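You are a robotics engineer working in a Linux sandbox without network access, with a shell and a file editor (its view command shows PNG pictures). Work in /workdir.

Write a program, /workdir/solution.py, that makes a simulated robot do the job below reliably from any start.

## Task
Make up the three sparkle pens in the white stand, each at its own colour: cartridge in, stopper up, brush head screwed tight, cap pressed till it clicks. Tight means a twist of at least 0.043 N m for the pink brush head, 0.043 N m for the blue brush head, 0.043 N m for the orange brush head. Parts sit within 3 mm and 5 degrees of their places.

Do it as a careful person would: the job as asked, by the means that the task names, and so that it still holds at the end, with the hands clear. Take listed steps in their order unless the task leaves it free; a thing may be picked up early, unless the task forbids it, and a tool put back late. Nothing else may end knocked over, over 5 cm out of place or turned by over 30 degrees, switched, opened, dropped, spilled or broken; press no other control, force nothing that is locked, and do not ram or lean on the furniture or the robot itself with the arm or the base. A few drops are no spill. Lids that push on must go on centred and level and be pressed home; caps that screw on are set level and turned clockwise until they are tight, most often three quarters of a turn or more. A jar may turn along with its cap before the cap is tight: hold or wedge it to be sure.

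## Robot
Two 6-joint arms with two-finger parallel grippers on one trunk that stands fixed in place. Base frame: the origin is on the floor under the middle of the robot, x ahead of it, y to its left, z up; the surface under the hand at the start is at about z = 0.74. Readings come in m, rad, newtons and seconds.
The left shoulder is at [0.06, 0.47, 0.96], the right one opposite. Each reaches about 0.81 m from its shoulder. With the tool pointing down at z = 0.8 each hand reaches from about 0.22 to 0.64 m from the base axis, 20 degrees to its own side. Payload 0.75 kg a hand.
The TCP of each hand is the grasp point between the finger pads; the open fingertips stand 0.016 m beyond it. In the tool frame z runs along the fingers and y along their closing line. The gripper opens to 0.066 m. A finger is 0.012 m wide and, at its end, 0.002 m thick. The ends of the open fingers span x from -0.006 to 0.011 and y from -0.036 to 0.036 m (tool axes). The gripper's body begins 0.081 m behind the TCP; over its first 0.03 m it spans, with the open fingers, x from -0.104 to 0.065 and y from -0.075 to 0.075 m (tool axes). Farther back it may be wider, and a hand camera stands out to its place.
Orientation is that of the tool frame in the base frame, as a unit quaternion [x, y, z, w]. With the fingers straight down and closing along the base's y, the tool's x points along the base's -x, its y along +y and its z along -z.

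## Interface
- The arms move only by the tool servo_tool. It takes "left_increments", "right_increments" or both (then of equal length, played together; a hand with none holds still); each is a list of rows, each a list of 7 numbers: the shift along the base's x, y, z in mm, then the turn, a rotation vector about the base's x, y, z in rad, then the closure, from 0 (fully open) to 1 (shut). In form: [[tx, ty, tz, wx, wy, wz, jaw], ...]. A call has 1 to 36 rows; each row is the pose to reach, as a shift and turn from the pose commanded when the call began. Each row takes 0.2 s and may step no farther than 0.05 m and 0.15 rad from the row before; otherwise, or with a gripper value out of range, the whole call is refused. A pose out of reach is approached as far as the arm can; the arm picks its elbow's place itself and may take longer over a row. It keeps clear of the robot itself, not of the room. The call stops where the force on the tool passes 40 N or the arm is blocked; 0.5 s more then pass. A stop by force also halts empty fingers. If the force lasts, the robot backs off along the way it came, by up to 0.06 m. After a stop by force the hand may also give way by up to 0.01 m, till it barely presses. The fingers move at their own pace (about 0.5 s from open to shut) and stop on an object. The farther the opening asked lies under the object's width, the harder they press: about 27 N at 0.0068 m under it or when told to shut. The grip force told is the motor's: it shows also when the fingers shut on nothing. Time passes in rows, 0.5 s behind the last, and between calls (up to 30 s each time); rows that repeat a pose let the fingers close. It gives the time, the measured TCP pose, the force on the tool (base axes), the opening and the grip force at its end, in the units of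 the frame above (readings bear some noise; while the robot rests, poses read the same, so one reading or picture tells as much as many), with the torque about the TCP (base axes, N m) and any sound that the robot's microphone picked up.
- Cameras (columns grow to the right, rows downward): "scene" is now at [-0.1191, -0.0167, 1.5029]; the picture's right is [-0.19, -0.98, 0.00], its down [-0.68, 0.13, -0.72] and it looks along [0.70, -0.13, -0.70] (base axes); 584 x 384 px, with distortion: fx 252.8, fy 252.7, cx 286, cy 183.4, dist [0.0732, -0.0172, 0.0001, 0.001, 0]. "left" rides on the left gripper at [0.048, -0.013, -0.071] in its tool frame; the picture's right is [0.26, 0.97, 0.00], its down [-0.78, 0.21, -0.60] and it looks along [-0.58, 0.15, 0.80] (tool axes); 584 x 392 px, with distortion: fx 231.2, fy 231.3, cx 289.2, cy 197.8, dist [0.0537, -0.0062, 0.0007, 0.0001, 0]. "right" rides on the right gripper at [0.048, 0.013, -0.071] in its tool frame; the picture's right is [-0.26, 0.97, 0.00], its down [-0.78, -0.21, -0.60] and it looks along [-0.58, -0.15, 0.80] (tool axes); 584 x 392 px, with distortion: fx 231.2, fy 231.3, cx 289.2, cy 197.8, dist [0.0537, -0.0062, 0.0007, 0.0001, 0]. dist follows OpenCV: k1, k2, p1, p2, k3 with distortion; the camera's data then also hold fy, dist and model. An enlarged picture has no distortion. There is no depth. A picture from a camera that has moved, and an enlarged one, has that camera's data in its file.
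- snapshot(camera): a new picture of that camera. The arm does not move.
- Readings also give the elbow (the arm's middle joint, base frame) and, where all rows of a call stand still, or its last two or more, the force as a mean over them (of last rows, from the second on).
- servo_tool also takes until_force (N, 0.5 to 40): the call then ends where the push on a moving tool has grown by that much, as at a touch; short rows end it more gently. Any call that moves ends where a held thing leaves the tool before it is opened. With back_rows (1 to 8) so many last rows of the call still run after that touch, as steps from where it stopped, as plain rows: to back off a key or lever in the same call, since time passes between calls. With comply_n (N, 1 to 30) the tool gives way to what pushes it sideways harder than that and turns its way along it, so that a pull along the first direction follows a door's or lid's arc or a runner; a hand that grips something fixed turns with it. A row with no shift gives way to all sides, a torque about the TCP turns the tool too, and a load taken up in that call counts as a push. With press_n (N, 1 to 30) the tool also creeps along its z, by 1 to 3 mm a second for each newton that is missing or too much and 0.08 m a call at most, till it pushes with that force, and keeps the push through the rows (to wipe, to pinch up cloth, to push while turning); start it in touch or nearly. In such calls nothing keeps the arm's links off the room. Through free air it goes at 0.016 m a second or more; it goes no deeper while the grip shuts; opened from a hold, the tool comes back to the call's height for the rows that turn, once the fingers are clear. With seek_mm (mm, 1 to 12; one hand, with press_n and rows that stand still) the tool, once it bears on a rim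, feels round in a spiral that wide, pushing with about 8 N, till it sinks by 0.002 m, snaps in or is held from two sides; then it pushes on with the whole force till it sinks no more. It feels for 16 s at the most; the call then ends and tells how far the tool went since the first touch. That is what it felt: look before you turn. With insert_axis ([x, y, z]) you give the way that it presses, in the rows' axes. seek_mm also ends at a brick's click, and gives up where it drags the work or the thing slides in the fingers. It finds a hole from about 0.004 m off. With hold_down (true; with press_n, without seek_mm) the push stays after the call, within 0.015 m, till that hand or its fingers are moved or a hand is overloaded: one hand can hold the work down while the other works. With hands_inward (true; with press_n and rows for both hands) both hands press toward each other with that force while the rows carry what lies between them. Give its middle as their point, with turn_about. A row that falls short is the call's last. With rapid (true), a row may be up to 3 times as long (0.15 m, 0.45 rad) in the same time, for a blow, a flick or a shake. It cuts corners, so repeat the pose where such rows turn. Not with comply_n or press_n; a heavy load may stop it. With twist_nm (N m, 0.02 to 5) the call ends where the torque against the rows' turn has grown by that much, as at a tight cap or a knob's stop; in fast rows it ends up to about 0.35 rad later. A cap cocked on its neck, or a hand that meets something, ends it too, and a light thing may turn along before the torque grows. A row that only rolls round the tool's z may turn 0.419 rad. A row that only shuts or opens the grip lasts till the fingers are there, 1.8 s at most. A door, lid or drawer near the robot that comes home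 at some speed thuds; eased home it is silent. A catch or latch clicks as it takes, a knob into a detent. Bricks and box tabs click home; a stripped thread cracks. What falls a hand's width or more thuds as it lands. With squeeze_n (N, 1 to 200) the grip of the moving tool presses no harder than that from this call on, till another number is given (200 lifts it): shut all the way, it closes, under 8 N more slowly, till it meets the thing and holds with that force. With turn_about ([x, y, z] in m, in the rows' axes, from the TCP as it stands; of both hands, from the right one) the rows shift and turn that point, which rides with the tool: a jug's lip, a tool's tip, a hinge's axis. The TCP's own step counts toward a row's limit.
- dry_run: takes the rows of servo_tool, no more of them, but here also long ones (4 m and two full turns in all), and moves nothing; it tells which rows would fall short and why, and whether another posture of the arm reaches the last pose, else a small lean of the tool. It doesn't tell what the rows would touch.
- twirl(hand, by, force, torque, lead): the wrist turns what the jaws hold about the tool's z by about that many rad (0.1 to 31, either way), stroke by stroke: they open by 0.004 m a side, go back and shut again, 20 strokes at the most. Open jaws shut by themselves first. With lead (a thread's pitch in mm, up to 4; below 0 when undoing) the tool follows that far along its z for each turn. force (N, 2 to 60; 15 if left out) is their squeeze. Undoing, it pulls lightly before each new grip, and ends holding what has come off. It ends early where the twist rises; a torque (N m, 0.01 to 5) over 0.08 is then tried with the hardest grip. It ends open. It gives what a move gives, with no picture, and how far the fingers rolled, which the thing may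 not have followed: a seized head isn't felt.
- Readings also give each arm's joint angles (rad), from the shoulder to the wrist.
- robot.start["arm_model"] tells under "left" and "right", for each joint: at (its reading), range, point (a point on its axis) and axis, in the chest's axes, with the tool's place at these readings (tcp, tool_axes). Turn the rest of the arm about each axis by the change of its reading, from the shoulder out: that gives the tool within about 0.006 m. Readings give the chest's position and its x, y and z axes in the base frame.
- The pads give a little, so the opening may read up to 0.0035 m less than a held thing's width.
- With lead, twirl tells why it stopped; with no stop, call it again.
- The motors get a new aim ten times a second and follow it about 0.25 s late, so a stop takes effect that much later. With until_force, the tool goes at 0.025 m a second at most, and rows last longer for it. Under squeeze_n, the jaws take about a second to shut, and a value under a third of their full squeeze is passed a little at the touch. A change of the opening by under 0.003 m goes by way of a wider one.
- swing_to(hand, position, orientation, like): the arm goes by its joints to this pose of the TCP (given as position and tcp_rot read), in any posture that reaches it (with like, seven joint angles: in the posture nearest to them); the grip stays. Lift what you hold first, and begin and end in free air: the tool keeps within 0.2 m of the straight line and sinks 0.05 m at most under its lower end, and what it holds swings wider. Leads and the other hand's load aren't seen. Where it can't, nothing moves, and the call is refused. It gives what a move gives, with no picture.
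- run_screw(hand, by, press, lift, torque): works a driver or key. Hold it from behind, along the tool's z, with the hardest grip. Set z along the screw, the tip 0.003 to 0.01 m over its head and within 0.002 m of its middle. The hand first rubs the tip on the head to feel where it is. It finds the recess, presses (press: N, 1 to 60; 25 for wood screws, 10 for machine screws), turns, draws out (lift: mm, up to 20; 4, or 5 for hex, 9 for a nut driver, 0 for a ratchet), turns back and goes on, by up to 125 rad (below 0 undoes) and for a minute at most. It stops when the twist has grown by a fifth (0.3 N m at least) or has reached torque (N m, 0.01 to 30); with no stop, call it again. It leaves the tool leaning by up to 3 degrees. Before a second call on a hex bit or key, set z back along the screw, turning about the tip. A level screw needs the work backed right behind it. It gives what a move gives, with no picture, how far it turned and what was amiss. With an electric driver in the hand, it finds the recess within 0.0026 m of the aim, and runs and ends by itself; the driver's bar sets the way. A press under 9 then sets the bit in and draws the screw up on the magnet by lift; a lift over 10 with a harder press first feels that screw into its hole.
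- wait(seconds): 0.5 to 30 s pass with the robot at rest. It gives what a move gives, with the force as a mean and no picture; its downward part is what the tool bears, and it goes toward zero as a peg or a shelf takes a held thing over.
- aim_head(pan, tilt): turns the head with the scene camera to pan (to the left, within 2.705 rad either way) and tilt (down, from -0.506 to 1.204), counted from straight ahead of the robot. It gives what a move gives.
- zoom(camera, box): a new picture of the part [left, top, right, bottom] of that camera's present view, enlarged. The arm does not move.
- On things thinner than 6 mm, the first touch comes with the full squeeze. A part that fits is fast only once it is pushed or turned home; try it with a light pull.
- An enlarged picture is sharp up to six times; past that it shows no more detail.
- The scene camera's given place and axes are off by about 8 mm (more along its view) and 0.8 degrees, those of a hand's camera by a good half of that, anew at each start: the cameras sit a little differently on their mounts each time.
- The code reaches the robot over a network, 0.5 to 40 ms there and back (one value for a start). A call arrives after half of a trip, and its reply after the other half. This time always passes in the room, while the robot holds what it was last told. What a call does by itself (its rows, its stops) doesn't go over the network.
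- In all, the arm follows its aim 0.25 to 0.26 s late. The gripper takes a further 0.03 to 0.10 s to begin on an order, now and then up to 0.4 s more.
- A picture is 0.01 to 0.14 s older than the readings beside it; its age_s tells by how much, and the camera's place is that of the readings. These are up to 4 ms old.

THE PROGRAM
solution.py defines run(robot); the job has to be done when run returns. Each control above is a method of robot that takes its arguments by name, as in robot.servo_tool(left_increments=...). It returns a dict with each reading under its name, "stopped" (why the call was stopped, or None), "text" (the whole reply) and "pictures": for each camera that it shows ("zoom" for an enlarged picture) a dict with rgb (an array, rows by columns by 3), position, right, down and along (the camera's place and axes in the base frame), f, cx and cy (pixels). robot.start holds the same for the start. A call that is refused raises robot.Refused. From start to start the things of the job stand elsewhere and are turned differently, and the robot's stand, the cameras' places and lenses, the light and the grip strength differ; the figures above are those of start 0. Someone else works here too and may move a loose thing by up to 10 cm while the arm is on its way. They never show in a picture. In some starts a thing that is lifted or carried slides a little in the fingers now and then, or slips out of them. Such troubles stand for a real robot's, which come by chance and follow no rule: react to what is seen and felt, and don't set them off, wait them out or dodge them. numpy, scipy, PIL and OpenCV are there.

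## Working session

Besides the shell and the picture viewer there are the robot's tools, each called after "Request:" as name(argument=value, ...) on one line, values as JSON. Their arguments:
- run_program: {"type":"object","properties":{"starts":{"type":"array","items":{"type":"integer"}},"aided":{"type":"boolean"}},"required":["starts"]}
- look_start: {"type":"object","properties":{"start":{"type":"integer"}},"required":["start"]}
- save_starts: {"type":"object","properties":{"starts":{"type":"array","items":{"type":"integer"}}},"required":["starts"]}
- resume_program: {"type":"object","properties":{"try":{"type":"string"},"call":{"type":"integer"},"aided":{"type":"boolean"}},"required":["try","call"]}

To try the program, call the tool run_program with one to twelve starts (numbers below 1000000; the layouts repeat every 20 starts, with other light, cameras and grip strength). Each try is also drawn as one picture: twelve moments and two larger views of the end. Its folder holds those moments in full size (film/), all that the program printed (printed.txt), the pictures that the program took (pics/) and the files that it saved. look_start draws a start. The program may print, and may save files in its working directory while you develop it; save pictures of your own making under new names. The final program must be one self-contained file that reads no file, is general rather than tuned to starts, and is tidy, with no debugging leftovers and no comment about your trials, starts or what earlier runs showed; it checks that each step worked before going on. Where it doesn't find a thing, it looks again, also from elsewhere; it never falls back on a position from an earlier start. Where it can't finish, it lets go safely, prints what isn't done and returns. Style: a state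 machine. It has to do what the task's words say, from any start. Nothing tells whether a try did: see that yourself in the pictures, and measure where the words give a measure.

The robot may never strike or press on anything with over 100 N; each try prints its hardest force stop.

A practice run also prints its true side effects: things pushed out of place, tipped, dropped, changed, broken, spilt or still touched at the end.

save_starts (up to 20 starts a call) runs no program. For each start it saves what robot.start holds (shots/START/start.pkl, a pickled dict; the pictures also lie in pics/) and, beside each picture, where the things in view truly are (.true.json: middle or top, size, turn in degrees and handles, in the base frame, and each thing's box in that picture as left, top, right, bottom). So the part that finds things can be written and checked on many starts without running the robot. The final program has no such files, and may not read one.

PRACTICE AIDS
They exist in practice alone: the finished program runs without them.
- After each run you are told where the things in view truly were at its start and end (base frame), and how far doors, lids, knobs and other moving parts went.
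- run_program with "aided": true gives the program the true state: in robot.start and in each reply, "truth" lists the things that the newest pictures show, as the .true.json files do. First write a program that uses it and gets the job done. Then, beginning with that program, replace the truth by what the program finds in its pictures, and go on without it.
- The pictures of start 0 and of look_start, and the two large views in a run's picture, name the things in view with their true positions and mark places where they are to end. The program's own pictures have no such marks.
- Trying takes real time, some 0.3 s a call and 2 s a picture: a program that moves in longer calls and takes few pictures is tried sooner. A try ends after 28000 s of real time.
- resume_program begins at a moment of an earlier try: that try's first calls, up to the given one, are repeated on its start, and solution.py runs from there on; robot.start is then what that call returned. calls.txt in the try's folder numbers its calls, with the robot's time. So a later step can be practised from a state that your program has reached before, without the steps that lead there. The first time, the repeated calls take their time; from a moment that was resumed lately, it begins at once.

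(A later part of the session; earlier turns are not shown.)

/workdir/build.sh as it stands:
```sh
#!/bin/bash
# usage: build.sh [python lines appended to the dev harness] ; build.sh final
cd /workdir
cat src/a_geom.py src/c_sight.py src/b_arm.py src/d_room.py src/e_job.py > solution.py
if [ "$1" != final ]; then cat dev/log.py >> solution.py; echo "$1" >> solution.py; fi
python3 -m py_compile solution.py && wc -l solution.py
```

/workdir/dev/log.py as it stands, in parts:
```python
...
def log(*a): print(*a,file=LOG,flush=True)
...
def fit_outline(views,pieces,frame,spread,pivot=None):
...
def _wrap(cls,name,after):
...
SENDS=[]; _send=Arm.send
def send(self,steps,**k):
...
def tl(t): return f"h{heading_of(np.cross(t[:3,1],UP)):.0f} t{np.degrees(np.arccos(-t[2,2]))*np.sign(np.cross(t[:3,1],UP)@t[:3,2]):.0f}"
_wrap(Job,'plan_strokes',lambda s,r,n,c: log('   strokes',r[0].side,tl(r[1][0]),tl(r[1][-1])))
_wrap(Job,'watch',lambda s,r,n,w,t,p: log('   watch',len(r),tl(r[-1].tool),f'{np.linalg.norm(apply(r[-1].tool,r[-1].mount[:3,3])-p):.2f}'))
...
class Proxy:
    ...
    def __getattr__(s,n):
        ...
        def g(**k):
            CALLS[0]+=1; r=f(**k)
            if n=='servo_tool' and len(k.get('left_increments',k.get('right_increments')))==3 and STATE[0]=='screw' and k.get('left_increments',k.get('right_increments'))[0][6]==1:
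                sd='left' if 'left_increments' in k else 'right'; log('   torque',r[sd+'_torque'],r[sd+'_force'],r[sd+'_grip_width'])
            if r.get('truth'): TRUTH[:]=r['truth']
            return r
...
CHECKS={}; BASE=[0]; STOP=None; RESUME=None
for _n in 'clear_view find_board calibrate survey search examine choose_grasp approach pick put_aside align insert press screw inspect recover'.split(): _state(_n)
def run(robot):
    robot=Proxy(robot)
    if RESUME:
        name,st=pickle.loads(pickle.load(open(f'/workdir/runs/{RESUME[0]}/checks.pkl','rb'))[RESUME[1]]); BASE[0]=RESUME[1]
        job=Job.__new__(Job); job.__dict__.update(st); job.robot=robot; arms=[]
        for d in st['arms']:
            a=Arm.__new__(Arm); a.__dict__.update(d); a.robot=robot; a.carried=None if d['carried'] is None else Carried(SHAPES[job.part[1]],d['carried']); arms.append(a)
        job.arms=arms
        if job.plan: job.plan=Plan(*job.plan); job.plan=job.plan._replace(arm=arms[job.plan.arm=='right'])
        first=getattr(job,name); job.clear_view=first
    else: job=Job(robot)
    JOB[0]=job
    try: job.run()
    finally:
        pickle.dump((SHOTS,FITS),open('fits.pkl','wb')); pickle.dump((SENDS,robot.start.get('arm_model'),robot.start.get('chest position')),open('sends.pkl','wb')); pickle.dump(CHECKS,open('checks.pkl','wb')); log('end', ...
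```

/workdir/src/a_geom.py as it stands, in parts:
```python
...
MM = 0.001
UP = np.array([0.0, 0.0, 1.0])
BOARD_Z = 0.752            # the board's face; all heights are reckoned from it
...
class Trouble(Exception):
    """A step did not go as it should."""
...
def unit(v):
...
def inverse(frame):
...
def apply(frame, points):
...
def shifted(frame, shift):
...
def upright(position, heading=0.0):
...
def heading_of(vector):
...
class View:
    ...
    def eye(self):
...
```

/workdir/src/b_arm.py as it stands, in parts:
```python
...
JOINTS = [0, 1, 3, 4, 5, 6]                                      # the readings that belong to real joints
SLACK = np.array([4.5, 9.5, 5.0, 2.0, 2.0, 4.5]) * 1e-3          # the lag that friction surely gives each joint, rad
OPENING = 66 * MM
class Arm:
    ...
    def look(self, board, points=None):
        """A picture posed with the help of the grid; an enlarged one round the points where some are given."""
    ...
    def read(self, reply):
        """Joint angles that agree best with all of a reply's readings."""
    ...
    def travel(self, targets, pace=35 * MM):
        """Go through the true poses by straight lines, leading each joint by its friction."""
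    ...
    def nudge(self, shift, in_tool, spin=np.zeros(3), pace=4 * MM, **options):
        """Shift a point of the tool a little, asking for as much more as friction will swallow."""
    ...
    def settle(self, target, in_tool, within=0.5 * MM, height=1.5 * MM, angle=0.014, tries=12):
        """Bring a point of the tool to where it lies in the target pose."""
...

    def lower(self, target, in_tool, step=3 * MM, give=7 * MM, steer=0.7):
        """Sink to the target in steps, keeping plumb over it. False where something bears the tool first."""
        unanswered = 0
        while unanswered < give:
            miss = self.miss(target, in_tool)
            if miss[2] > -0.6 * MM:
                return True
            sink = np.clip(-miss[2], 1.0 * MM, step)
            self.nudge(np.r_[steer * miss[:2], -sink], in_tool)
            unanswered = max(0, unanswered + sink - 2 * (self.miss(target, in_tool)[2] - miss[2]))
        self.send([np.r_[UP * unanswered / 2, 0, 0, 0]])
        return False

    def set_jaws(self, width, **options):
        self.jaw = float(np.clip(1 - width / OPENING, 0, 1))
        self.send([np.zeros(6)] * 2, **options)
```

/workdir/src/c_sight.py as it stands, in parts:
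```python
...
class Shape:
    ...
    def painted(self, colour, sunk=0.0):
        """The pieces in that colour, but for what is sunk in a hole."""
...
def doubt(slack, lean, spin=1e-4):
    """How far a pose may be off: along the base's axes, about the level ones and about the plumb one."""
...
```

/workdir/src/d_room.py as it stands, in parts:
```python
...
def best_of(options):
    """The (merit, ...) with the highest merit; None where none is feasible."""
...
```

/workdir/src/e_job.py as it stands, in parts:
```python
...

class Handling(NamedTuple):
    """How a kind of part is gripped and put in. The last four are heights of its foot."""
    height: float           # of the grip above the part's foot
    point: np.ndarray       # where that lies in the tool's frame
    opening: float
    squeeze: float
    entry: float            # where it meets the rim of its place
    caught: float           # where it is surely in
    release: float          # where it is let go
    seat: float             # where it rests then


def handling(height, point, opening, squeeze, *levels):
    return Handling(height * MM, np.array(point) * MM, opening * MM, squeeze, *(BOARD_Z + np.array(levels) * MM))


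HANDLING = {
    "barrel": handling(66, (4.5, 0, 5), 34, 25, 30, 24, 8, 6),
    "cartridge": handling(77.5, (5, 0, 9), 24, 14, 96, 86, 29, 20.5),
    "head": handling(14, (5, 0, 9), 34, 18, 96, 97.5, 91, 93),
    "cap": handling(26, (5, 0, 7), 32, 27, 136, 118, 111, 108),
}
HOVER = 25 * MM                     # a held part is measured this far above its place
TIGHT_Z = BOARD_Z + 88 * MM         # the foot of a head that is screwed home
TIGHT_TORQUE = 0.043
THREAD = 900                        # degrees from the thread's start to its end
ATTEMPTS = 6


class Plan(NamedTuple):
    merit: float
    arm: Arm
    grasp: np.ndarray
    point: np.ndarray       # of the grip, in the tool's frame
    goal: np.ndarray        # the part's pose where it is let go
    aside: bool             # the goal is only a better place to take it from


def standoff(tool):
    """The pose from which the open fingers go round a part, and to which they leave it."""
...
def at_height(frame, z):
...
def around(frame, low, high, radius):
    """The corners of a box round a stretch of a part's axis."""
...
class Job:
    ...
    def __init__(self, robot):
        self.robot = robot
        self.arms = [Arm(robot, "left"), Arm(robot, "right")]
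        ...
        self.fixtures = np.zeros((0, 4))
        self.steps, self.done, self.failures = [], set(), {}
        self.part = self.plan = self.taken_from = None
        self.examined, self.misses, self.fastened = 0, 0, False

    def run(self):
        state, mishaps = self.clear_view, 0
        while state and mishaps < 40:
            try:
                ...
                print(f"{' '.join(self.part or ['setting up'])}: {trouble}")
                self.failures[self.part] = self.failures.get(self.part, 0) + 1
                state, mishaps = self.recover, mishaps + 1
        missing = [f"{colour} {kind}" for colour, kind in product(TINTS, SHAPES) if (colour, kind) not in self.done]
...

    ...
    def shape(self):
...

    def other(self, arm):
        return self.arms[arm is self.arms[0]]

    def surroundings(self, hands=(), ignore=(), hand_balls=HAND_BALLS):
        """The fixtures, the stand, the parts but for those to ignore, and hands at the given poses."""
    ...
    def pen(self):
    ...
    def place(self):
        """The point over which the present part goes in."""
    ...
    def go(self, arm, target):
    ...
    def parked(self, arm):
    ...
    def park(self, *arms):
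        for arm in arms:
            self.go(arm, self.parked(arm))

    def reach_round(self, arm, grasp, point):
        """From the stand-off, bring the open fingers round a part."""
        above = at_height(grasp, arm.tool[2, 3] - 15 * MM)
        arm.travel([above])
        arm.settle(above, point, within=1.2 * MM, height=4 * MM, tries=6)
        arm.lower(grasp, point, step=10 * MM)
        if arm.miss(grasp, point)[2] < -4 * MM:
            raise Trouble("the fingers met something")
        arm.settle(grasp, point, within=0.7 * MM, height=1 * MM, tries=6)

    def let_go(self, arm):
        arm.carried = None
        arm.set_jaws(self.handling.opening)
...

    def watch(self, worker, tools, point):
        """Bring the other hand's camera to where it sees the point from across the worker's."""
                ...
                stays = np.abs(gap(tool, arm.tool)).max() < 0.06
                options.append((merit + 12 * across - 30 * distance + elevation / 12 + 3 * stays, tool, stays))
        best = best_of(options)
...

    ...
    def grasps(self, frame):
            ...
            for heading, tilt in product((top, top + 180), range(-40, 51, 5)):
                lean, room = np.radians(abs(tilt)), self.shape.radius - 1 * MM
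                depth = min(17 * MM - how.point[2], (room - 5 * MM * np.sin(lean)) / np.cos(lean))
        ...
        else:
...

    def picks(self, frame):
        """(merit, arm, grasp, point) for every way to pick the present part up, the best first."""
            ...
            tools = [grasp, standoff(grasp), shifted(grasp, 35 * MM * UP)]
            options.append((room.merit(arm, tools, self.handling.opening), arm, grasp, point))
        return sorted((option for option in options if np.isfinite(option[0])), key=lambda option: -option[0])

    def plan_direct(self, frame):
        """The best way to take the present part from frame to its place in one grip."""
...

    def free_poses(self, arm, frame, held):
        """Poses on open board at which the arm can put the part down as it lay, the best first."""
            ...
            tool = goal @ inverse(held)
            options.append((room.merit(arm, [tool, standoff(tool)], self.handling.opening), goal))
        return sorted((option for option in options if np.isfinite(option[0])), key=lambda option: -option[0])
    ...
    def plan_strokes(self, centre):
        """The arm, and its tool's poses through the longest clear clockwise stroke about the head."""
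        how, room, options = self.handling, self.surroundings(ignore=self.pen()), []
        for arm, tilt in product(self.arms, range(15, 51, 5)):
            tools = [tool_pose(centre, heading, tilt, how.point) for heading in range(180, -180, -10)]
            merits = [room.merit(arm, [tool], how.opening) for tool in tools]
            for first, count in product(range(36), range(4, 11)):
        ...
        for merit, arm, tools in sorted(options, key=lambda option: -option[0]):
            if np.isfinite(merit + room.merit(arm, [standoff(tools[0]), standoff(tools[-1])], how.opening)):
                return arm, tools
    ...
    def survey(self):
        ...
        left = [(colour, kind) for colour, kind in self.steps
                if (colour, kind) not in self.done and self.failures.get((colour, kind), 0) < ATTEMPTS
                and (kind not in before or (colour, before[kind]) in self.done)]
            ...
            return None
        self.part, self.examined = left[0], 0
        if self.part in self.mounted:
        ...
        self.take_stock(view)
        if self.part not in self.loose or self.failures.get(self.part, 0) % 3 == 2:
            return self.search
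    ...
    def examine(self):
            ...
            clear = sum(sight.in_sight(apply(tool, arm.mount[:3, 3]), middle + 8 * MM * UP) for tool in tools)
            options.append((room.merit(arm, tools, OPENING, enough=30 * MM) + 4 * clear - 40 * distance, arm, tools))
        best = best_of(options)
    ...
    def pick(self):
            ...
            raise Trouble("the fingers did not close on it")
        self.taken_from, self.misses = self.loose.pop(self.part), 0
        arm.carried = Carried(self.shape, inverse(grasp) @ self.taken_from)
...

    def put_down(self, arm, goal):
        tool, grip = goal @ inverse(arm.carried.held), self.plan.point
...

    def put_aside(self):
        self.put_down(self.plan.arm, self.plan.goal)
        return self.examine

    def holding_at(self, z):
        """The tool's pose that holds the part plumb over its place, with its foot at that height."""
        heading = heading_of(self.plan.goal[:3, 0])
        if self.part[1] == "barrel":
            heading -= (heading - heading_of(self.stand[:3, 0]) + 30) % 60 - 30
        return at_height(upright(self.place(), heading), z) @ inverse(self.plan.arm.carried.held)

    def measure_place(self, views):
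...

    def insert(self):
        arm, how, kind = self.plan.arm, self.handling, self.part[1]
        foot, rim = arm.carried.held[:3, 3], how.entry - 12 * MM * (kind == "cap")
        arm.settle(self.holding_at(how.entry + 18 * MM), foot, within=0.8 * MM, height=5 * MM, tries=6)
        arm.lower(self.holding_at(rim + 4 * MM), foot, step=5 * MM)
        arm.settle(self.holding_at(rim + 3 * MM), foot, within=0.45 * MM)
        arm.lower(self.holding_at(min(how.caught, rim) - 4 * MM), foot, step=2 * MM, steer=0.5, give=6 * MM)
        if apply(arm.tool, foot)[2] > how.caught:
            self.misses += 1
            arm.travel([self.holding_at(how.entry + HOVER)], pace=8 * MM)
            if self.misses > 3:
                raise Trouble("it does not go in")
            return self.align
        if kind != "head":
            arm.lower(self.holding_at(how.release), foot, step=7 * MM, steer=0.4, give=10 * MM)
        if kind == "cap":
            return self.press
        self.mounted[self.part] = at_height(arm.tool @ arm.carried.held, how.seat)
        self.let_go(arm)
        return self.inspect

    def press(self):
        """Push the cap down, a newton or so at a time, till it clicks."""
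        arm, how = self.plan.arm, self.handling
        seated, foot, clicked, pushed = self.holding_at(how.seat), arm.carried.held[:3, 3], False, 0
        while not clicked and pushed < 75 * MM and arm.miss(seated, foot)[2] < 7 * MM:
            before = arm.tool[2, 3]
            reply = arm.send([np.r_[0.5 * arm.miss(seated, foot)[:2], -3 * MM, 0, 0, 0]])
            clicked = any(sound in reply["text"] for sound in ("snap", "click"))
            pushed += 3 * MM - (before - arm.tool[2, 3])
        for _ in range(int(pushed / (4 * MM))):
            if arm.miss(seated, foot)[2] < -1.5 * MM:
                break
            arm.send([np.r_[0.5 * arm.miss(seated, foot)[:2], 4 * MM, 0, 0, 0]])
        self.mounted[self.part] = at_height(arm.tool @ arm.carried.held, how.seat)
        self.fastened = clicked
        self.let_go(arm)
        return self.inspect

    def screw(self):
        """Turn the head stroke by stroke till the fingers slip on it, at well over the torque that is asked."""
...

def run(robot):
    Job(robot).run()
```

```bash
cd /workdir; cp -r src dev/src_026; python3 - <<'E'
import re
p='src/b_arm.py'; s=open(p).read()
s=s.replace("SLACK = np.array([4.5, 9.5, 5.0, 2.0, 2.0, 4.5]) * 1e-3","SLACK = np.array([4.3, 9.5, 7.5, 1.0, 2.5, 4.3]) * 1e-3")
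a=s.index("    def lower(self"); b=s.index("    def set_jaws")
s=s[:a]+'''    def lower(self, target, in_tool, step=4 * MM, give=7 * MM, steer=1.0):
        """Sink to the target in even steps, keeping plumb over it. False where something bears the tool first."""
        outward = unit(self.tool[:2, 3] - self.points[0, :2])
        gain = steer * (1.2 * np.eye(2) - 0.55 * np.outer(outward, outward))       # the arm answers best outward
        unanswered = 0
        while unanswered < give:
            miss = self.miss(target, in_tool)
            if miss[2] > -0.8 * MM:
                return True
            sink = max(1.2 * MM, -miss[2] / max(1, round(-miss[2] / step)))
            self.nudge(np.r_[gain @ miss[:2], -sink], in_tool)
            unanswered = max(0, unanswered + sink - 2 * (self.miss(target, in_tool)[2] - miss[2]))
        self.send([np.r_[UP * unanswered / 2, 0, 0, 0]])
        return False

    def twist(self):
        """The torque that holds the fingers back from a clockwise turn, with the wrist's own friction."""
        torques = [self.send([np.zeros(6)])[self.side + "_torque"] for _ in range(4)]
        return -np.mean(torques, axis=0) @ self.tool[:3, 2]

'''+s[b:]
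open(p,'w').write(s)

p='src/e_job.py'; s=open(p).read()
def sub(old,new,n=1):
    global s
    assert s.count(old)>=1,old
    s=s.replace(old,new)
def block(start,end,new):
    global s
    a=s.index(start); b=s.index(end,a); s=s[:a]+new+s[b:]
block('class Handling','class Plan','''class Handling(NamedTuple):
    """How a kind of part is gripped and put in. The last four are heights of its foot."""
    height: float           # of the grip above the part's foot
    point: np.ndarray       # where that lies in the tool's frame
    opening: float
    squeeze: float
    play: float             # how far astray it may come to its place
    entry: float            # where it can first touch there
    caught: float           # where it is surely in
    release: float          # where it is let go
    seat: float             # where it rests then


def handling(height, point, opening, squeeze, play, *levels):
    return Handling(height * MM, np.array(point) * MM, opening * MM, squeeze, play * MM,
                    *(BOARD_Z + np.array(levels) * MM))


HANDLING = {
    "barrel": handling(66, (4.5, 0, 5), 34, 25, 0.65, 30, 24, 8, 6),
    "cartridge": handling(77.5, (5, 0, 9), 24, 14, 0.9, 96, 86, 29, 20.5),
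    "head": handling(14, (5, 0, 9), 34, 18, 0.9, 102.5, 97.5, 92, 93),
    "cap": handling(26, (5, 0, 7), 32, 27, 1.5, 136, 118, 111, 108),
}
HOVER = 25 * MM                     # a held part is measured this far above its place
THREAD, PITCH = 900, 2 * MM         # degrees from the thread's start to its end; its advance in a turn
TIGHT_TORQUE = 0.043
ATTEMPTS = 8


''')
sub('''        self.examined, self.misses, self.fastened = 0, 0, False
''','''        self.examined = self.misses = self.turned = 0
        self.felt_home = False
        self.dice = np.random.default_rng(0)
''')
sub("mishaps < 40","mishaps < 80")
sub('''                self.failures[self.part] = self.failures.get(self.part, 0) + 1
                state, mishaps''','''                self.failures[self.part] += 1
                state, mishaps''')
sub("self.steps, self.done, self.failures = [], set(), {}","self.steps, self.done, self.failures = [], set(), Counter()")
sub("self.failures.get((colour, kind), 0)","self.failures[colour, kind]")
sub("self.failures.get(self.part, 0) % 3","self.failures[self.part] % 3")
sub('''    def other(self, arm):''','''    def whim(self):
        """A little chance in each choice once something has gone wrong, so that it is not done the same way again."""
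        return self.dice.uniform(0, 2 * min(self.failures[self.part] + self.misses // 2, 3))

    def other(self, arm):''')
sub('''        for arm in arms:
            self.go(arm, self.parked(arm))''','''        for arm in sorted(arms, key=lambda arm: -arm.sign * arm.tool[1, 3]):
            self.go(arm, self.parked(arm))''')
block('    def reach_round','    def let_go','''    def reach_round(self, arm, grasp, point):
        """From the stand-off, bring the open fingers round a part."""
        above = at_height(grasp, arm.tool[2, 3] - 15 * MM)
        arm.travel([above])
        arm.settle(above, point, within=1.5 * MM, height=4 * MM, tries=6)
        free = arm.lower(grasp, point, step=7 * MM)
        if arm.miss(grasp, point)[2] < -5 * MM:
            raise Trouble("the fingers met something")
        if free:
            arm.settle(grasp, point, within=1.4 * MM, height=2 * MM, angle=0.03, tries=5)

''')
sub("options.append((merit + 12 * across - 30 * distance + elevation / 12 + 3 * stays, tool, stays))",
    "merit += 12 * across - 30 * distance + elevation / 12 + 3 * stays + self.whim()\n                options.append((merit, tool, stays))")
sub("np.radians(abs(tilt)), self.shape.radius - 1 * MM","np.radians(abs(tilt)), 0.72 * self.shape.radius")
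sub("options.append((room.merit(arm, tools, self.handling.opening), arm, grasp, point))","options.append((room.merit(arm, tools, self.handling.opening) + self.whim(), arm, grasp, point))")
block('    def plan_direct','    def free_poses','''    def goals(self, room, arm, held):
        """(merit, pose) for every way round in which the arm can put the part in, held so."""
        how = self.handling
        for spin in heading_of(self.stand[:3, 0]) + np.arange(0, 360, 60 if self.part[1] == "barrel" else 15):
            goal = at_height(upright(self.place(), spin), how.release)
            last = goal @ inverse(held)
            tools = [last, standoff(last), at_height(goal, how.entry + HOVER + 8 * MM) @ inverse(held)]
            yield room.merit(arm, tools, how.opening) + self.whim(), goal

    def plan_direct(self, frame):
        """The best way to take the present part from frame to its place in one grip."""
        room, plans, tried = self.surroundings(ignore=self.pen() + [self.part]), [], set()
        for merit, arm, grasp, point in self.picks(frame):
            held = inverse(grasp) @ frame
            lean = np.degrees(np.arctan2(-held[0, 2], -held[2, 2]))
            if (arm.side, round(lean / 5)) not in tried and abs(lean) < 96:
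                tried.add((arm.side, round(lean / 5)))
                plans += [Plan(merit + onward - abs(lean - 28) / 12, arm, grasp, point, goal, False)
                          for onward, goal in self.goals(room, arm, held)]
        return best_of(plans)

''')
sub('''            options.append((room.merit(arm, [tool, standoff(tool)], self.handling.opening), goal))''',
'''            tools = [tool, standoff(tool), shifted(tool, HOVER * UP)]
            options.append((room.merit(arm, tools, self.handling.opening) + self.whim(), goal))''')
sub('''        how, room, options = self.handling, self.surroundings(ignore=self.pen()), []
        for arm, tilt''','''        how, room, options = self.handling, self.surroundings(ignore=self.pen()), []
        for arm, tilt''')
sub("options.append((room.merit(arm, tools, OPENING, enough=30 * MM) + 4 * clear - 40 * distance, arm, tools))",
    "merit = room.merit(arm, tools, OPENING, enough=30 * MM)\n            options.append((merit + 4 * clear - 40 * distance + self.whim(), arm, tools))")
sub("self.part, self.examined = left[0], 0","self.part, self.examined, self.misses = left[0], 0, 0")
sub("self.taken_from, self.misses = self.loose.pop(self.part), 0","self.taken_from, self.turned, self.felt_home = self.loose.pop(self.part), 0, False")
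block('    def put_down','    def holding_at','''    def put_aside(self):
        arm, grip = self.plan.arm, self.plan.point
        tool = self.plan.goal @ inverse(arm.carried.held)
        self.go(arm, shifted(tool, HOVER * UP))
        arm.settle(shifted(tool, 18 * MM * UP), grip, within=2 * MM, height=4 * MM, tries=4)
        arm.lower(shifted(tool, -1 * MM * UP), grip, give=5 * MM, steer=0.6)
        self.loose[self.part], self.examined = self.plan.goal, 0
        self.let_go(arm)
        return self.examine if self.failures[self.part] < ATTEMPTS else self.survey

''')
block('    def insert(self)','def run(robot)','''    def insert(self):
        """Come down plumb over the place. Where the part is astray just above the rim, rise and come down again."""
        arm, how, kind = self.plan.arm, self.handling, self.part[1]
        foot, gate = arm.carried.held[:3, 3], self.holding_at(how.entry + 1.5 * MM)
        for patience in np.linspace(1, 2, 7):
            arm.lower(gate, foot)
            if np.linalg.norm(arm.miss(gate, foot)[:2]) < patience * how.play:
                break
            arm.nudge(22 * MM * UP, foot)
        arm.lower(self.holding_at(how.caught - 4.5 * MM), foot, step=3.5 * MM, steer=0.8)
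        if apply(arm.tool, foot)[2] > how.caught:
            self.misses += 1
            arm.travel([self.holding_at(how.entry + HOVER)], pace=8 * MM)
            if self.misses % 4 == 0:
                raise Trouble("it does not go in")
            return self.align
        self.mounted[self.part] = at_height(arm.tool @ arm.carried.held, how.seat)
        if kind != "head":
            arm.lower(self.holding_at(how.release), foot, step=7 * MM, steer=0.4, give=10 * MM)
        if kind == "cap":
            return self.press
        self.let_go(arm)
        return self.inspect

    def press(self):
        """Push the cap down, a newton or so at a time, till it clicks."""
        arm, how = self.plan.arm, self.handling
        seated, foot, pushed = self.holding_at(how.seat), arm.carried.held[:3, 3], 0
        while not self.felt_home and pushed < 75 * MM and arm.miss(seated, foot)[2] < 7 * MM:
            before = arm.tool[2, 3]
            reply = arm.send([np.r_[0.5 * arm.miss(seated, foot)[:2], -3 * MM, 0, 0, 0]])
            self.felt_home = any(sound in reply["text"] for sound in ("snap", "click"))
            pushed += 3 * MM - (before - arm.tool[2, 3])
        for _ in range(int(pushed / (4 * MM))):
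            if arm.miss(seated, foot)[2] < -1.5 * MM:
                break
            arm.send([np.r_[0.5 * arm.miss(seated, foot)[:2], 4 * MM, 0, 0, 0]])
        self.let_go(arm)
        return self.inspect

    def screw(self):
        """Turn the head stroke by stroke till it holds the fingers back by more than the torque that is asked.

        Fingers that slip for long roll off the collar, so the strokes are short near the thread's end.
        """
        how = self.handling
        arm, tools = self.plan_strokes(np.r_[self.place()[:2], how.seat + 8.5 * MM])
        self.plan = self.plan._replace(arm=arm)
        self.park(self.other(arm))
        arm.set_jaws(SCREW_OPENING, squeeze_n=how.squeeze)
        self.go(arm, standoff(tools[0]))
        self.reach_round(arm, tools[0], how.point)
        at, twists = 0, []
        while not self.felt_home and self.turned < OVERTURN:
            if at > len(tools) - 3:
                arm.travel(tools[at - 1::-1])
                at = 0
            arm.settle(tools[at], how.point, within=1.5 * MM, height=2 * MM, angle=0.03, tries=5)
            arm.set_jaws(0)
            if abs(arm.width - 17.5 * MM) > 2.5 * MM:
                raise Trouble("the fingers did not close on it")
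            stroke = tools[at + 1:][:max(2, int(0.9 * THREAD - self.turned) // 10)]
            at, self.turned = at + len(stroke), self.turned + 10 * len(stroke)
            arm.travel(stroke)
            twists.append(arm.twist())
            self.felt_home = len(twists) > 6 and min(twists[-3:]) - np.median(twists[:-3]) > TIGHT_TORQUE
            arm.set_jaws(SCREW_OPENING)
        self.let_go(arm)
        return self.inspect

    def measure_seat(self, z):
        """The pose of the part that has been put in, with its foot near that height, as both cameras see it."""
        arm, (colour, kind) = self.plan.arm, self.part
        frame = upright(np.r_[self.place()[:2], z], heading_of(self.mounted[self.part][:3, 0]))
        sunk = max(0, self.handling.entry - z) * self.shape.long
        points = around(frame, sunk - 8 * MM, self.shape.length + 14 * MM, 14 * MM)
        if np.linalg.norm(arm.tool[:3, 3] - points.mean(0)) > 0.2:
            self.watch(self.other(arm), [self.other(arm).tool], points.mean(0))
        views = [camera.look(self.board, points) for camera in self.watch(arm, [arm.tool], points.mean(0))]
        pieces = [piece for piece in self.shape.painted(colour, sunk) if np.ptp(piece[1][:, 2]) > 0]
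        for wider in (1, 3):
            spread = doubt(np.array([1.5, 1.5, 3]) * MM * wider, 0.03, 0.03 * (kind == "barrel") + 1e-4)
            fit = fit_outline(views, pieces, frame, spread, (sunk + self.shape.length) / 2 * UP)
            if fit.share > 0.36:
                return fit.frame
        del self.mounted[self.part]
        raise Trouble("it is not in its place")

    def inspect(self):
        """See whether the part sits where it belongs."""
        how, (colour, kind) = self.handling, self.part
        due = how.seat - PITCH * min(self.turned, THREAD) / 360
        self.mounted[self.part] = frame = self.measure_seat(due)
        sits = frame[2, 3] - due < (2.5 * MM if self.felt_home or self.shape.long else 1.3 * MM)
        if sits and (kind != "head" or self.felt_home or self.turned >= OVERTURN):
            self.done.add(self.part)
            print(f"{colour} {kind}: in place")
            return self.survey
        on_thread = kind == "head" and frame[2, 3] < how.seat + 2 * MM
        if not sits and (self.turned or not on_thread):
            self.failures[self.part] += 1
            self.turned, self.felt_home = max(0, round((how.seat - frame[2, 3]) / PITCH * 360)), False
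        if self.failures[self.part] >= ATTEMPTS:
            return self.survey
        if on_thread:
            return self.screw
        self.loose[self.part] = self.mounted.pop(self.part)
        return self.choose_grasp

    # states: when something has gone wrong

    def recover(self):
        """Draw back from the trouble. A part that is still in hand is kept; all else is let go."""
        if not self.steps:
            return self.clear_view if self.failures[None] < 3 else None
        arm = self.plan.arm if self.plan else None
        if arm and arm.carried and self.part not in self.mounted:
            if self.failures[self.part] < ATTEMPTS + 3:
                if apply(arm.tool, arm.carried.held[:3, 3])[2] < self.handling.entry + 15 * MM:
                    arm.travel([shifted(arm.tool, HOVER * UP)], pace=8 * MM)
                self.park(self.other(arm))
                return self.replan
            arm.carried = None
            arm.lower(at_height(arm.tool, BOARD_Z), self.plan.point, give=5 * MM)
        for arm in self.arms:
            if arm.tool[2, 3] < 0.92 or arm.width < 20 * MM:
                self.let_go(arm)
        return self.survey

    def replan(self):
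        """Try the place from another side; where that has not helped, put the part down and take it afresh."""
        arm, failures = self.plan.arm, self.failures[self.part]
        onward = best_of(self.goals(self.surroundings(ignore=self.pen()), arm, arm.carried.held))
        if onward and failures % 3 and failures < ATTEMPTS:
            self.plan = self.plan._replace(goal=onward[1], aside=False)
            return self.align
        aside = best_of(self.free_poses(arm, self.taken_from, arm.carried.held))
        if aside is None:
            raise Trouble("there is no room to put it down")
        self.plan = self.plan._replace(goal=aside[1], aside=True)
        return self.put_aside


''')
sub('''TIGHT_TORQUE = 0.043
''','''OVERTURN = THREAD + 540             # by this turn the fingers have long been slipping on a tight head
TIGHT_TORQUE = 0.043
SCREW_OPENING = 40 * MM
''')
sub("merits = [room.merit(arm, [tool], how.opening) for tool in tools]","merits = [room.merit(arm, [tool], SCREW_OPENING) for tool in tools]")
sub("[standoff(tools[0]), standoff(tools[-1])], how.opening)","[standoff(tools[0]), standoff(tools[-1])], SCREW_OPENING)")
open(p,'w').write(s)
p='src/a_geom.py'; s=open(p).read(); s="from collections import Counter\n"+s; open(p,'w').write(s)

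p='dev/log.py'; s=open(p).read()
sub("inspect recover'.split()","inspect recover replan'.split()")
a=s.index("            if n=='servo_tool' and len"); b=s.index("            if r.get('truth')")
s=s[:a]+s[b:]
sub("_wrap(Job,'plan_strokes'","""_wrap(Arm,'twist',lambda s,r,n: log(f'   twist {r:.3f} turned {JOB[0].turned} w{s.width/MM:.1f} at{(apply(s.tool,HANDLING["head"].point)[:2]-JOB[0].place()[:2])/MM} z{(apply(s.tool,HANDLING["head"].point)[2]-BOARD_Z)/MM:.1f}',[round(-np.array(d['reply'][s.side+'_torque'])@s.tool[:3,2],2) for d in SENDS[-4:]]))
_wrap(Job,'plan_strokes'""")
sub("        job.arms=arms\n","        job.arms=arms; job.failures=Counter(job.failures); [job.__dict__.setdefault(k,x) for k,x in dict(turned=0,felt_home=False,dice=np.random.default_rng(0)).items()]\n")
open(p,'w').write(s)
E
./build.sh "RESUME=('026_start18',822); STOP=lambda job,state: state=='inspect'"; grep -n "TIGHT_Z\|fastened\|put_down" src/*.py
```

```text
1707 solution.py
```

```bash
cd /workdir; cat > dev/lint.py <<'E'
import ast,builtins,sys,re
src=''.join(open('/workdir/src/'+f).read() for f in ('a_geom.py','c_sight.py','b_arm.py','d_room.py','e_job.py'))
T=ast.parse(src); names=set(dir(builtins)); attrs=set(); used=set(); usedattr=set()
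for n in ast.walk(T):
    if isinstance(n,ast.Name): (used if isinstance(n.ctx,ast.Load) else names).add(n.id)
    if isinstance(n,(ast.FunctionDef,ast.ClassDef)): names.add(n.name); attrs.add(n.name)
    if isinstance(n,ast.arg): names.add(n.arg)
    if isinstance(n,ast.alias): names.add(n.asname or n.name)
    if isinstance(n,ast.ExceptHandler) and n.name: names.add(n.name)
    if isinstance(n,ast.Attribute): (usedattr if isinstance(n.ctx,ast.Load) else attrs).add(n.attr)
    if isinstance(n,ast.AnnAssign): attrs.add(n.target.id)
print('undefined',used-names)
print('attrs',{n.attr for n in ast.walk(T) if isinstance(n,ast.Attribute) and isinstance(n.value,ast.Name) and n.value.id in('self','arm','how','view','fit') and n.attr not in attrs|names})
print('unused',(names-set(dir(builtins)))-used-usedattr)
print('long',[(i+1,len(l)) for i,l in enumerate(src.split('\n')) if len(l)>120])
E
python3 dev/lint.py; ./build.sh ""
```

```text
undefined set()
attrs set()
unused {'__init__', '_'}
long [(411, 121), (1048, 122), (1238, 121), (1268, 125), (1350, 121), (1423, 125)]
1707 solution.py
```

Request:
run_program(starts=[38,35,26])

```text
start 38: the program ran to its end; ended at 68 s after 255 calls; force stops 0; side effects: none; picture: runs/029_start38/film.png
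truly, at the start (base frame, m): pink pen barrel middle [0.47, 0.23, 0.797], turned -90.0 degrees; pink ink cartridge middle [0.34, 0.175, 0.793], turned -90.0 degrees; blue pen barrel middle [0.47, 0.175, 0.797], turned -76.0 degrees; blue ink cartridge middle [0.34, 0.285, 0.793], turned -90.0 degrees; orange pen barrel middle [0.47, 0.285, 0.797], turned -110.0 degrees; orange ink cartridge middle [0.34, 0.23, 0.793], turned -90.0 degrees; pink brush head middle [0.518, -0.229, 0.776], turned -174.0 degrees; pink brush cap middle [0.414, -0.17, 0.77], turned -127.0 degrees; blue brush head middle [0.455, -0.088, 0.776], turned -32.0 degrees; blue brush cap middle [0.42, -0.207, 0.77], turned 57.0 degrees; orange brush head middle [0.596, -0.158, 0.749], turned 91.0 degrees; orange brush cap middle [0.37, -0.13, 0.77], turned 38.0 degrees; pen stand middle [0.44, 0.02, 0.767], turned -90.0 degrees; black project board middle [0.4, 0.02, 0.756], turned -90.0 degrees; address label middle [0.526, 0.46, 0.815], turned -90.0 degrees; sparkle pen leaflet middle [0.722, -0.006, 0.873], turned -93.0 degrees
truly, at the end (base frame, m): pink pen barrel middle [0.47, 0.23, 0.797], turned -90.0 degrees; pink ink cartridge middle [0.34, 0.175, 0.793], turned -90.0 degrees; blue pen barrel middle [0.47, 0.175, 0.797], turned -76.0 degrees; blue ink cartridge middle [0.34, 0.285, 0.793], turned -90.0 degrees; orange pen barrel middle [0.47, 0.285, 0.797], turned -110.0 degrees; orange ink cartridge middle [0.34, 0.23, 0.793], turned -90.0 degrees; pink brush head middle [0.518, -0.229, 0.776], turned -174.0 degrees; pink brush cap middle [0.414, -0.17, 0.77], turned -127.0 degrees; blue brush head middle [0.455, -0.088, 0.776], turned -32.0 degrees; blue brush cap middle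 [0.42, -0.207, 0.77], turned 57.0 degrees; orange brush head middle [0.596, -0.158, 0.749], turned 91.0 degrees; orange brush cap middle [0.37, -0.13, 0.77], turned 38.0 degrees; red mailer right front ear middle [0.275, 0.595, 0.741], turned to -0.0 degrees (shut 90.0, open 0.0); red mailer right wall top middle [0.36, 0.554, 0.741], turned to 0.0 degrees (shut 90.0, open 0.0); red mailer right outer wall middle [0.36, 0.587, 0.741], turned to -0.0 degrees (shut 90.0, open 0.0); red mailer right inner wall middle [0.36, 0.522, 0.741], turned to 0.0 degrees (shut 90.0, open 0.0)
truly, parts that move: red mailer right front ear turns from 90 (shut) to 0 (open) degrees: -0 at the start, -0 to -0 on the way, -0 at the end; red mailer right wall top turns from 90 (shut) to 0 (open) degrees: 0 at the start, 0 to 0 on the way, 0 at the end; red mailer right outer wall turns from 90 (shut) to 0 (open) degrees: -0 at the start, -0 to -0 on the way, -0 at the end; red mailer right inner wall turns from 90 (shut) to 0 (open) degrees: 0 at the start, 0 to 0 on the way, 0 at the end
setting up: the board with the stand is not to be seen
setting up: the board with the stand is not to be seen
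setting up: the board with the stand is not to be seen
Not done: pink barrel, pink cartridge, pink head, pink cap, blue barrel, blue cartridge, blue head, blue cap, orange barrel, orange cartridge, orange head, orange cap

start 35: the program ran to its end; ended at 1996 s after 1491 calls; force stops 0; side effects: none; picture: runs/029_start35/film.png
truly, at the start (base frame, m): pink pen barrel middle [0.42, 0.13, 0.797], turned -90.0 degrees; pink ink cartridge middle [0.29, 0.075, 0.793], turned -90.0 degrees; blue pen barrel middle [0.42, 0.075, 0.797], turned -76.0 degrees; blue ink cartridge middle [0.29, 0.185, 0.793], turned -90.0 degrees; orange pen barrel middle [0.42, 0.185, 0.797], turned -110.0 degrees; orange ink cartridge middle [0.29, 0.13, 0.793], turned -90.0 degrees; pink brush head middle [0.441, -0.477, 0.749], turned 163.0 degrees; pink brush cap middle [0.324, -0.311, 0.77], turned -147.0 degrees; blue brush head middle [0.475, -0.256, 0.776], turned -115.0 degrees; blue brush cap middle [0.291, -0.383, 0.77], turned 165.0 degrees; orange brush head middle [0.462, -0.334, 0.776], turned 148.0 degrees; orange brush cap middle [0.322, -0.19, 0.77], turned 94.0 degrees; pen stand middle [0.39, -0.08, 0.767], turned -90.0 degrees; black project board middle [0.35, -0.08, 0.756], turned -90.0 degrees; sparkle pen leaflet middle [0.663, -0.049, 0.873], turned -92.0 degrees; address label middle [0.475, 0.36, 0.815], turned -90.0 degrees
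truly, at the end (base frame, m): pink pen barrel middle [0.391, -0.03, 0.803], turned -151.0 degrees; blue pen barrel middle [0.39, -0.08, 0.803], turned -151.0 degrees; orange pen barrel middle [0.39, -0.13, 0.803], turned -31.0 degrees; pink brush head middle [0.391, -0.03, 0.864], turned 88.0 degrees; pink brush cap middle [0.391, -0.03, 0.878], turned 92.0 degrees; blue brush head middle [0.39, -0.08, 0.864], turned 125.0 degrees; blue brush cap middle [0.39, -0.08, 0.878], turned -12.0 degrees; orange brush head middle [0.39, -0.13, 0.864], turned 43.0 degrees; orange brush cap middle [0.39, -0.13, 0.878], turned 155.0 degrees; red mailer middle [0.31, 0.61, 0.741], turned -90.0 degrees; red mailer right outer wall middle [0.31, 0.487, 0.741], turned to -0.0 degrees (shut 90.0, open 0.0); red mailer right wall top middle [0.31, 0.454, 0.741], turned to 0.0 degrees (shut 90.0, open 0.0); red mailer right front ear middle [0.225, 0.495, 0.741], turned to -0.0 degrees (shut 90.0, open 0.0); red mailer front wall middle [0.224, 0.61, 0.741], turned to 0.0 degrees (shut 90.0, open 0.0); red mailer right back ear middle [0.394, 0.495, 0.741], turned to 0.0 degrees (shut 90.0, open 0.0); red mailer back wall middle [0.396, 0.61, 0.741], turned to -0.0 degrees (shut 90.0, open 0.0)
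truly, parts that move: red mailer right outer wall turns from 90 (shut) to 0 (open) degrees: -0 at the start, -0 to -0 on the way, -0 at the end; red mailer front wall turns from 90 (shut) to 0 (open) degrees: 0 at the start, 0 to 0 on the way, 0 at the end; red mailer right front ear turns from 90 (shut) to 0 (open) degrees: -0 at the start, -0 to -0 on the way, -0 at the end; red mailer right inner wall turns from 90 (shut) to 0 (open) degrees: 0 at the start, 0 to 0 on the way, 0 at the end; red mailer right wall top turns from 90 (shut) to 0 (open) degrees: 0 at the start, 0 to 0 on the way, 0 at the end; red mailer right back ear turns from 90 (shut) to 0 (open) degrees: 0 at the start, 0 to 0 on the way, 0 at the end; red mailer back wall turns from 90 (shut) to 0 (open) degrees: -0 at the start, -0 to -0 on the way, -0 at the end
orange barrel: in place
blue barrel: in place
pink barrel: it does not go in
pink barrel: in place
orange cartridge: in place
blue cartridge: it is not where it was seen
blue cartridge: in place
pink cartridge: in place
pink head: in place
blue head: in place
orange head: in place
pink cap: in place
blue cap: in place
orange cap: in place
All three pens are made up.

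start 26: the program ran to its end; ended at 2091 s after 1811 calls; force stops 0; side effects: none; picture: runs/029_start26/film.png
truly, at the start (base frame, m): pink pen barrel middle [0.47, 0.28, 0.797], turned -90.0 degrees; pink ink cartridge middle [0.34, 0.225, 0.793], turned -90.0 degrees; blue pen barrel middle [0.47, 0.225, 0.797], turned -76.0 degrees; blue ink cartridge middle [0.34, 0.335, 0.793], turned -90.0 degrees; orange pen barrel middle [0.47, 0.335, 0.797], turned -110.0 degrees; orange ink cartridge middle [0.34, 0.28, 0.793], turned -90.0 degrees; pink brush head middle [0.512, -0.261, 0.776], turned 164.0 degrees; pink brush cap middle [0.388, -0.158, 0.77], turned -50.0 degrees; blue brush head middle [0.431, -0.098, 0.776], turned 26.0 degrees; blue brush cap middle [0.351, -0.317, 0.748], turned -179.0 degrees; orange brush head middle [0.55, -0.159, 0.776], turned 91.0 degrees; orange brush cap middle [0.331, -0.118, 0.77], turned -42.0 degrees; pen stand middle [0.44, 0.07, 0.767], turned -90.0 degrees; black project board middle [0.4, 0.07, 0.756], turned -90.0 degrees; address label middle [0.526, 0.51, 0.815], turned -90.0 degrees; sparkle pen leaflet middle [0.729, 0.011, 0.873], turned -90.0 degrees
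truly, at the end (base frame, m): pink pen barrel middle [0.44, 0.119, 0.803], turned -150.0 degrees; blue pen barrel middle [0.44, 0.069, 0.803], turned -150.0 degrees; orange pen barrel middle [0.44, 0.019, 0.803], turned -150.0 degrees; pink brush head middle [0.44, 0.119, 0.864], turned 91.0 degrees; pink brush cap middle [0.44, 0.119, 0.878], turned -170.0 degrees; blue brush head middle [0.44, 0.069, 0.864], turned 167.0 degrees; blue brush cap middle [0.44, 0.069, 0.878], turned -62.0 degrees; orange brush head middle [0.44, 0.019, 0.864], turned -27.0 degrees; orange brush cap middle [0.44, 0.019, 0.878], turned 3.0 degrees; red mailer right inner wall middle [0.36, 0.572, 0.741], turned to 0.0 degrees (shut 90.0, open 0.0); red mailer right wall top middle [0.36, 0.604, 0.741], turned to 0.0 degrees (shut 90.0, open 0.0); red mailer right front ear middle [0.275, 0.645, 0.741], turned to -0.0 degrees (shut 90.0, open 0.0); address label middle [0.526, 0.51, 0.815], turned -90.0 degrees; red mailer right outer wall middle [0.36, 0.637, 0.741], turned to -0.0 degrees (shut 90.0, open 0.0); red mailer right back ear middle [0.445, 0.645, 0.741], turned to 0.0 degrees (shut 90.0, open 0.0); red mailer front wall middle [0.274, 0.76, 0.741], turned to 0.0 degrees (shut 90.0, open 0.0)
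truly, parts that move: red mailer right inner wall turns from 90 (shut) to 0 (open) degrees: 0 at the start, 0 to 0 on the way, 0 at the end; red mailer right wall top turns from 90 (shut) to 0 (open) degrees: 0 at the start, 0 to 0 on the way, 0 at the end; red mailer right front ear turns from 90 (shut) to 0 (open) degrees: -0 at the start, -0 to -0 on the way, -0 at the end; red mailer right outer wall turns from 90 (shut) to 0 (open) degrees: -0 at the start, -0 to -0 on the way, -0 at the end; red mailer right back ear turns from 90 (shut) to 0 (open) degrees: 0 at the start, 0 to 0 on the way, 0 at the end; red mailer front wall turns from 90 (shut) to 0 (open) degrees: 0 at the start, 0 to 0 on the way, 0 at the end
setting up: the board with the stand is not to be seen
orange barrel: in place
blue barrel: in place
pink barrel: in place
orange cartridge: in place
blue cartridge: in place
pink cartridge: in place
pink head: in place
blue head: the fingers met something
blue head: in place
orange head: in place
pink cap: in place
blue cap: in place
orange cap: in place
All three pens are made up.
```

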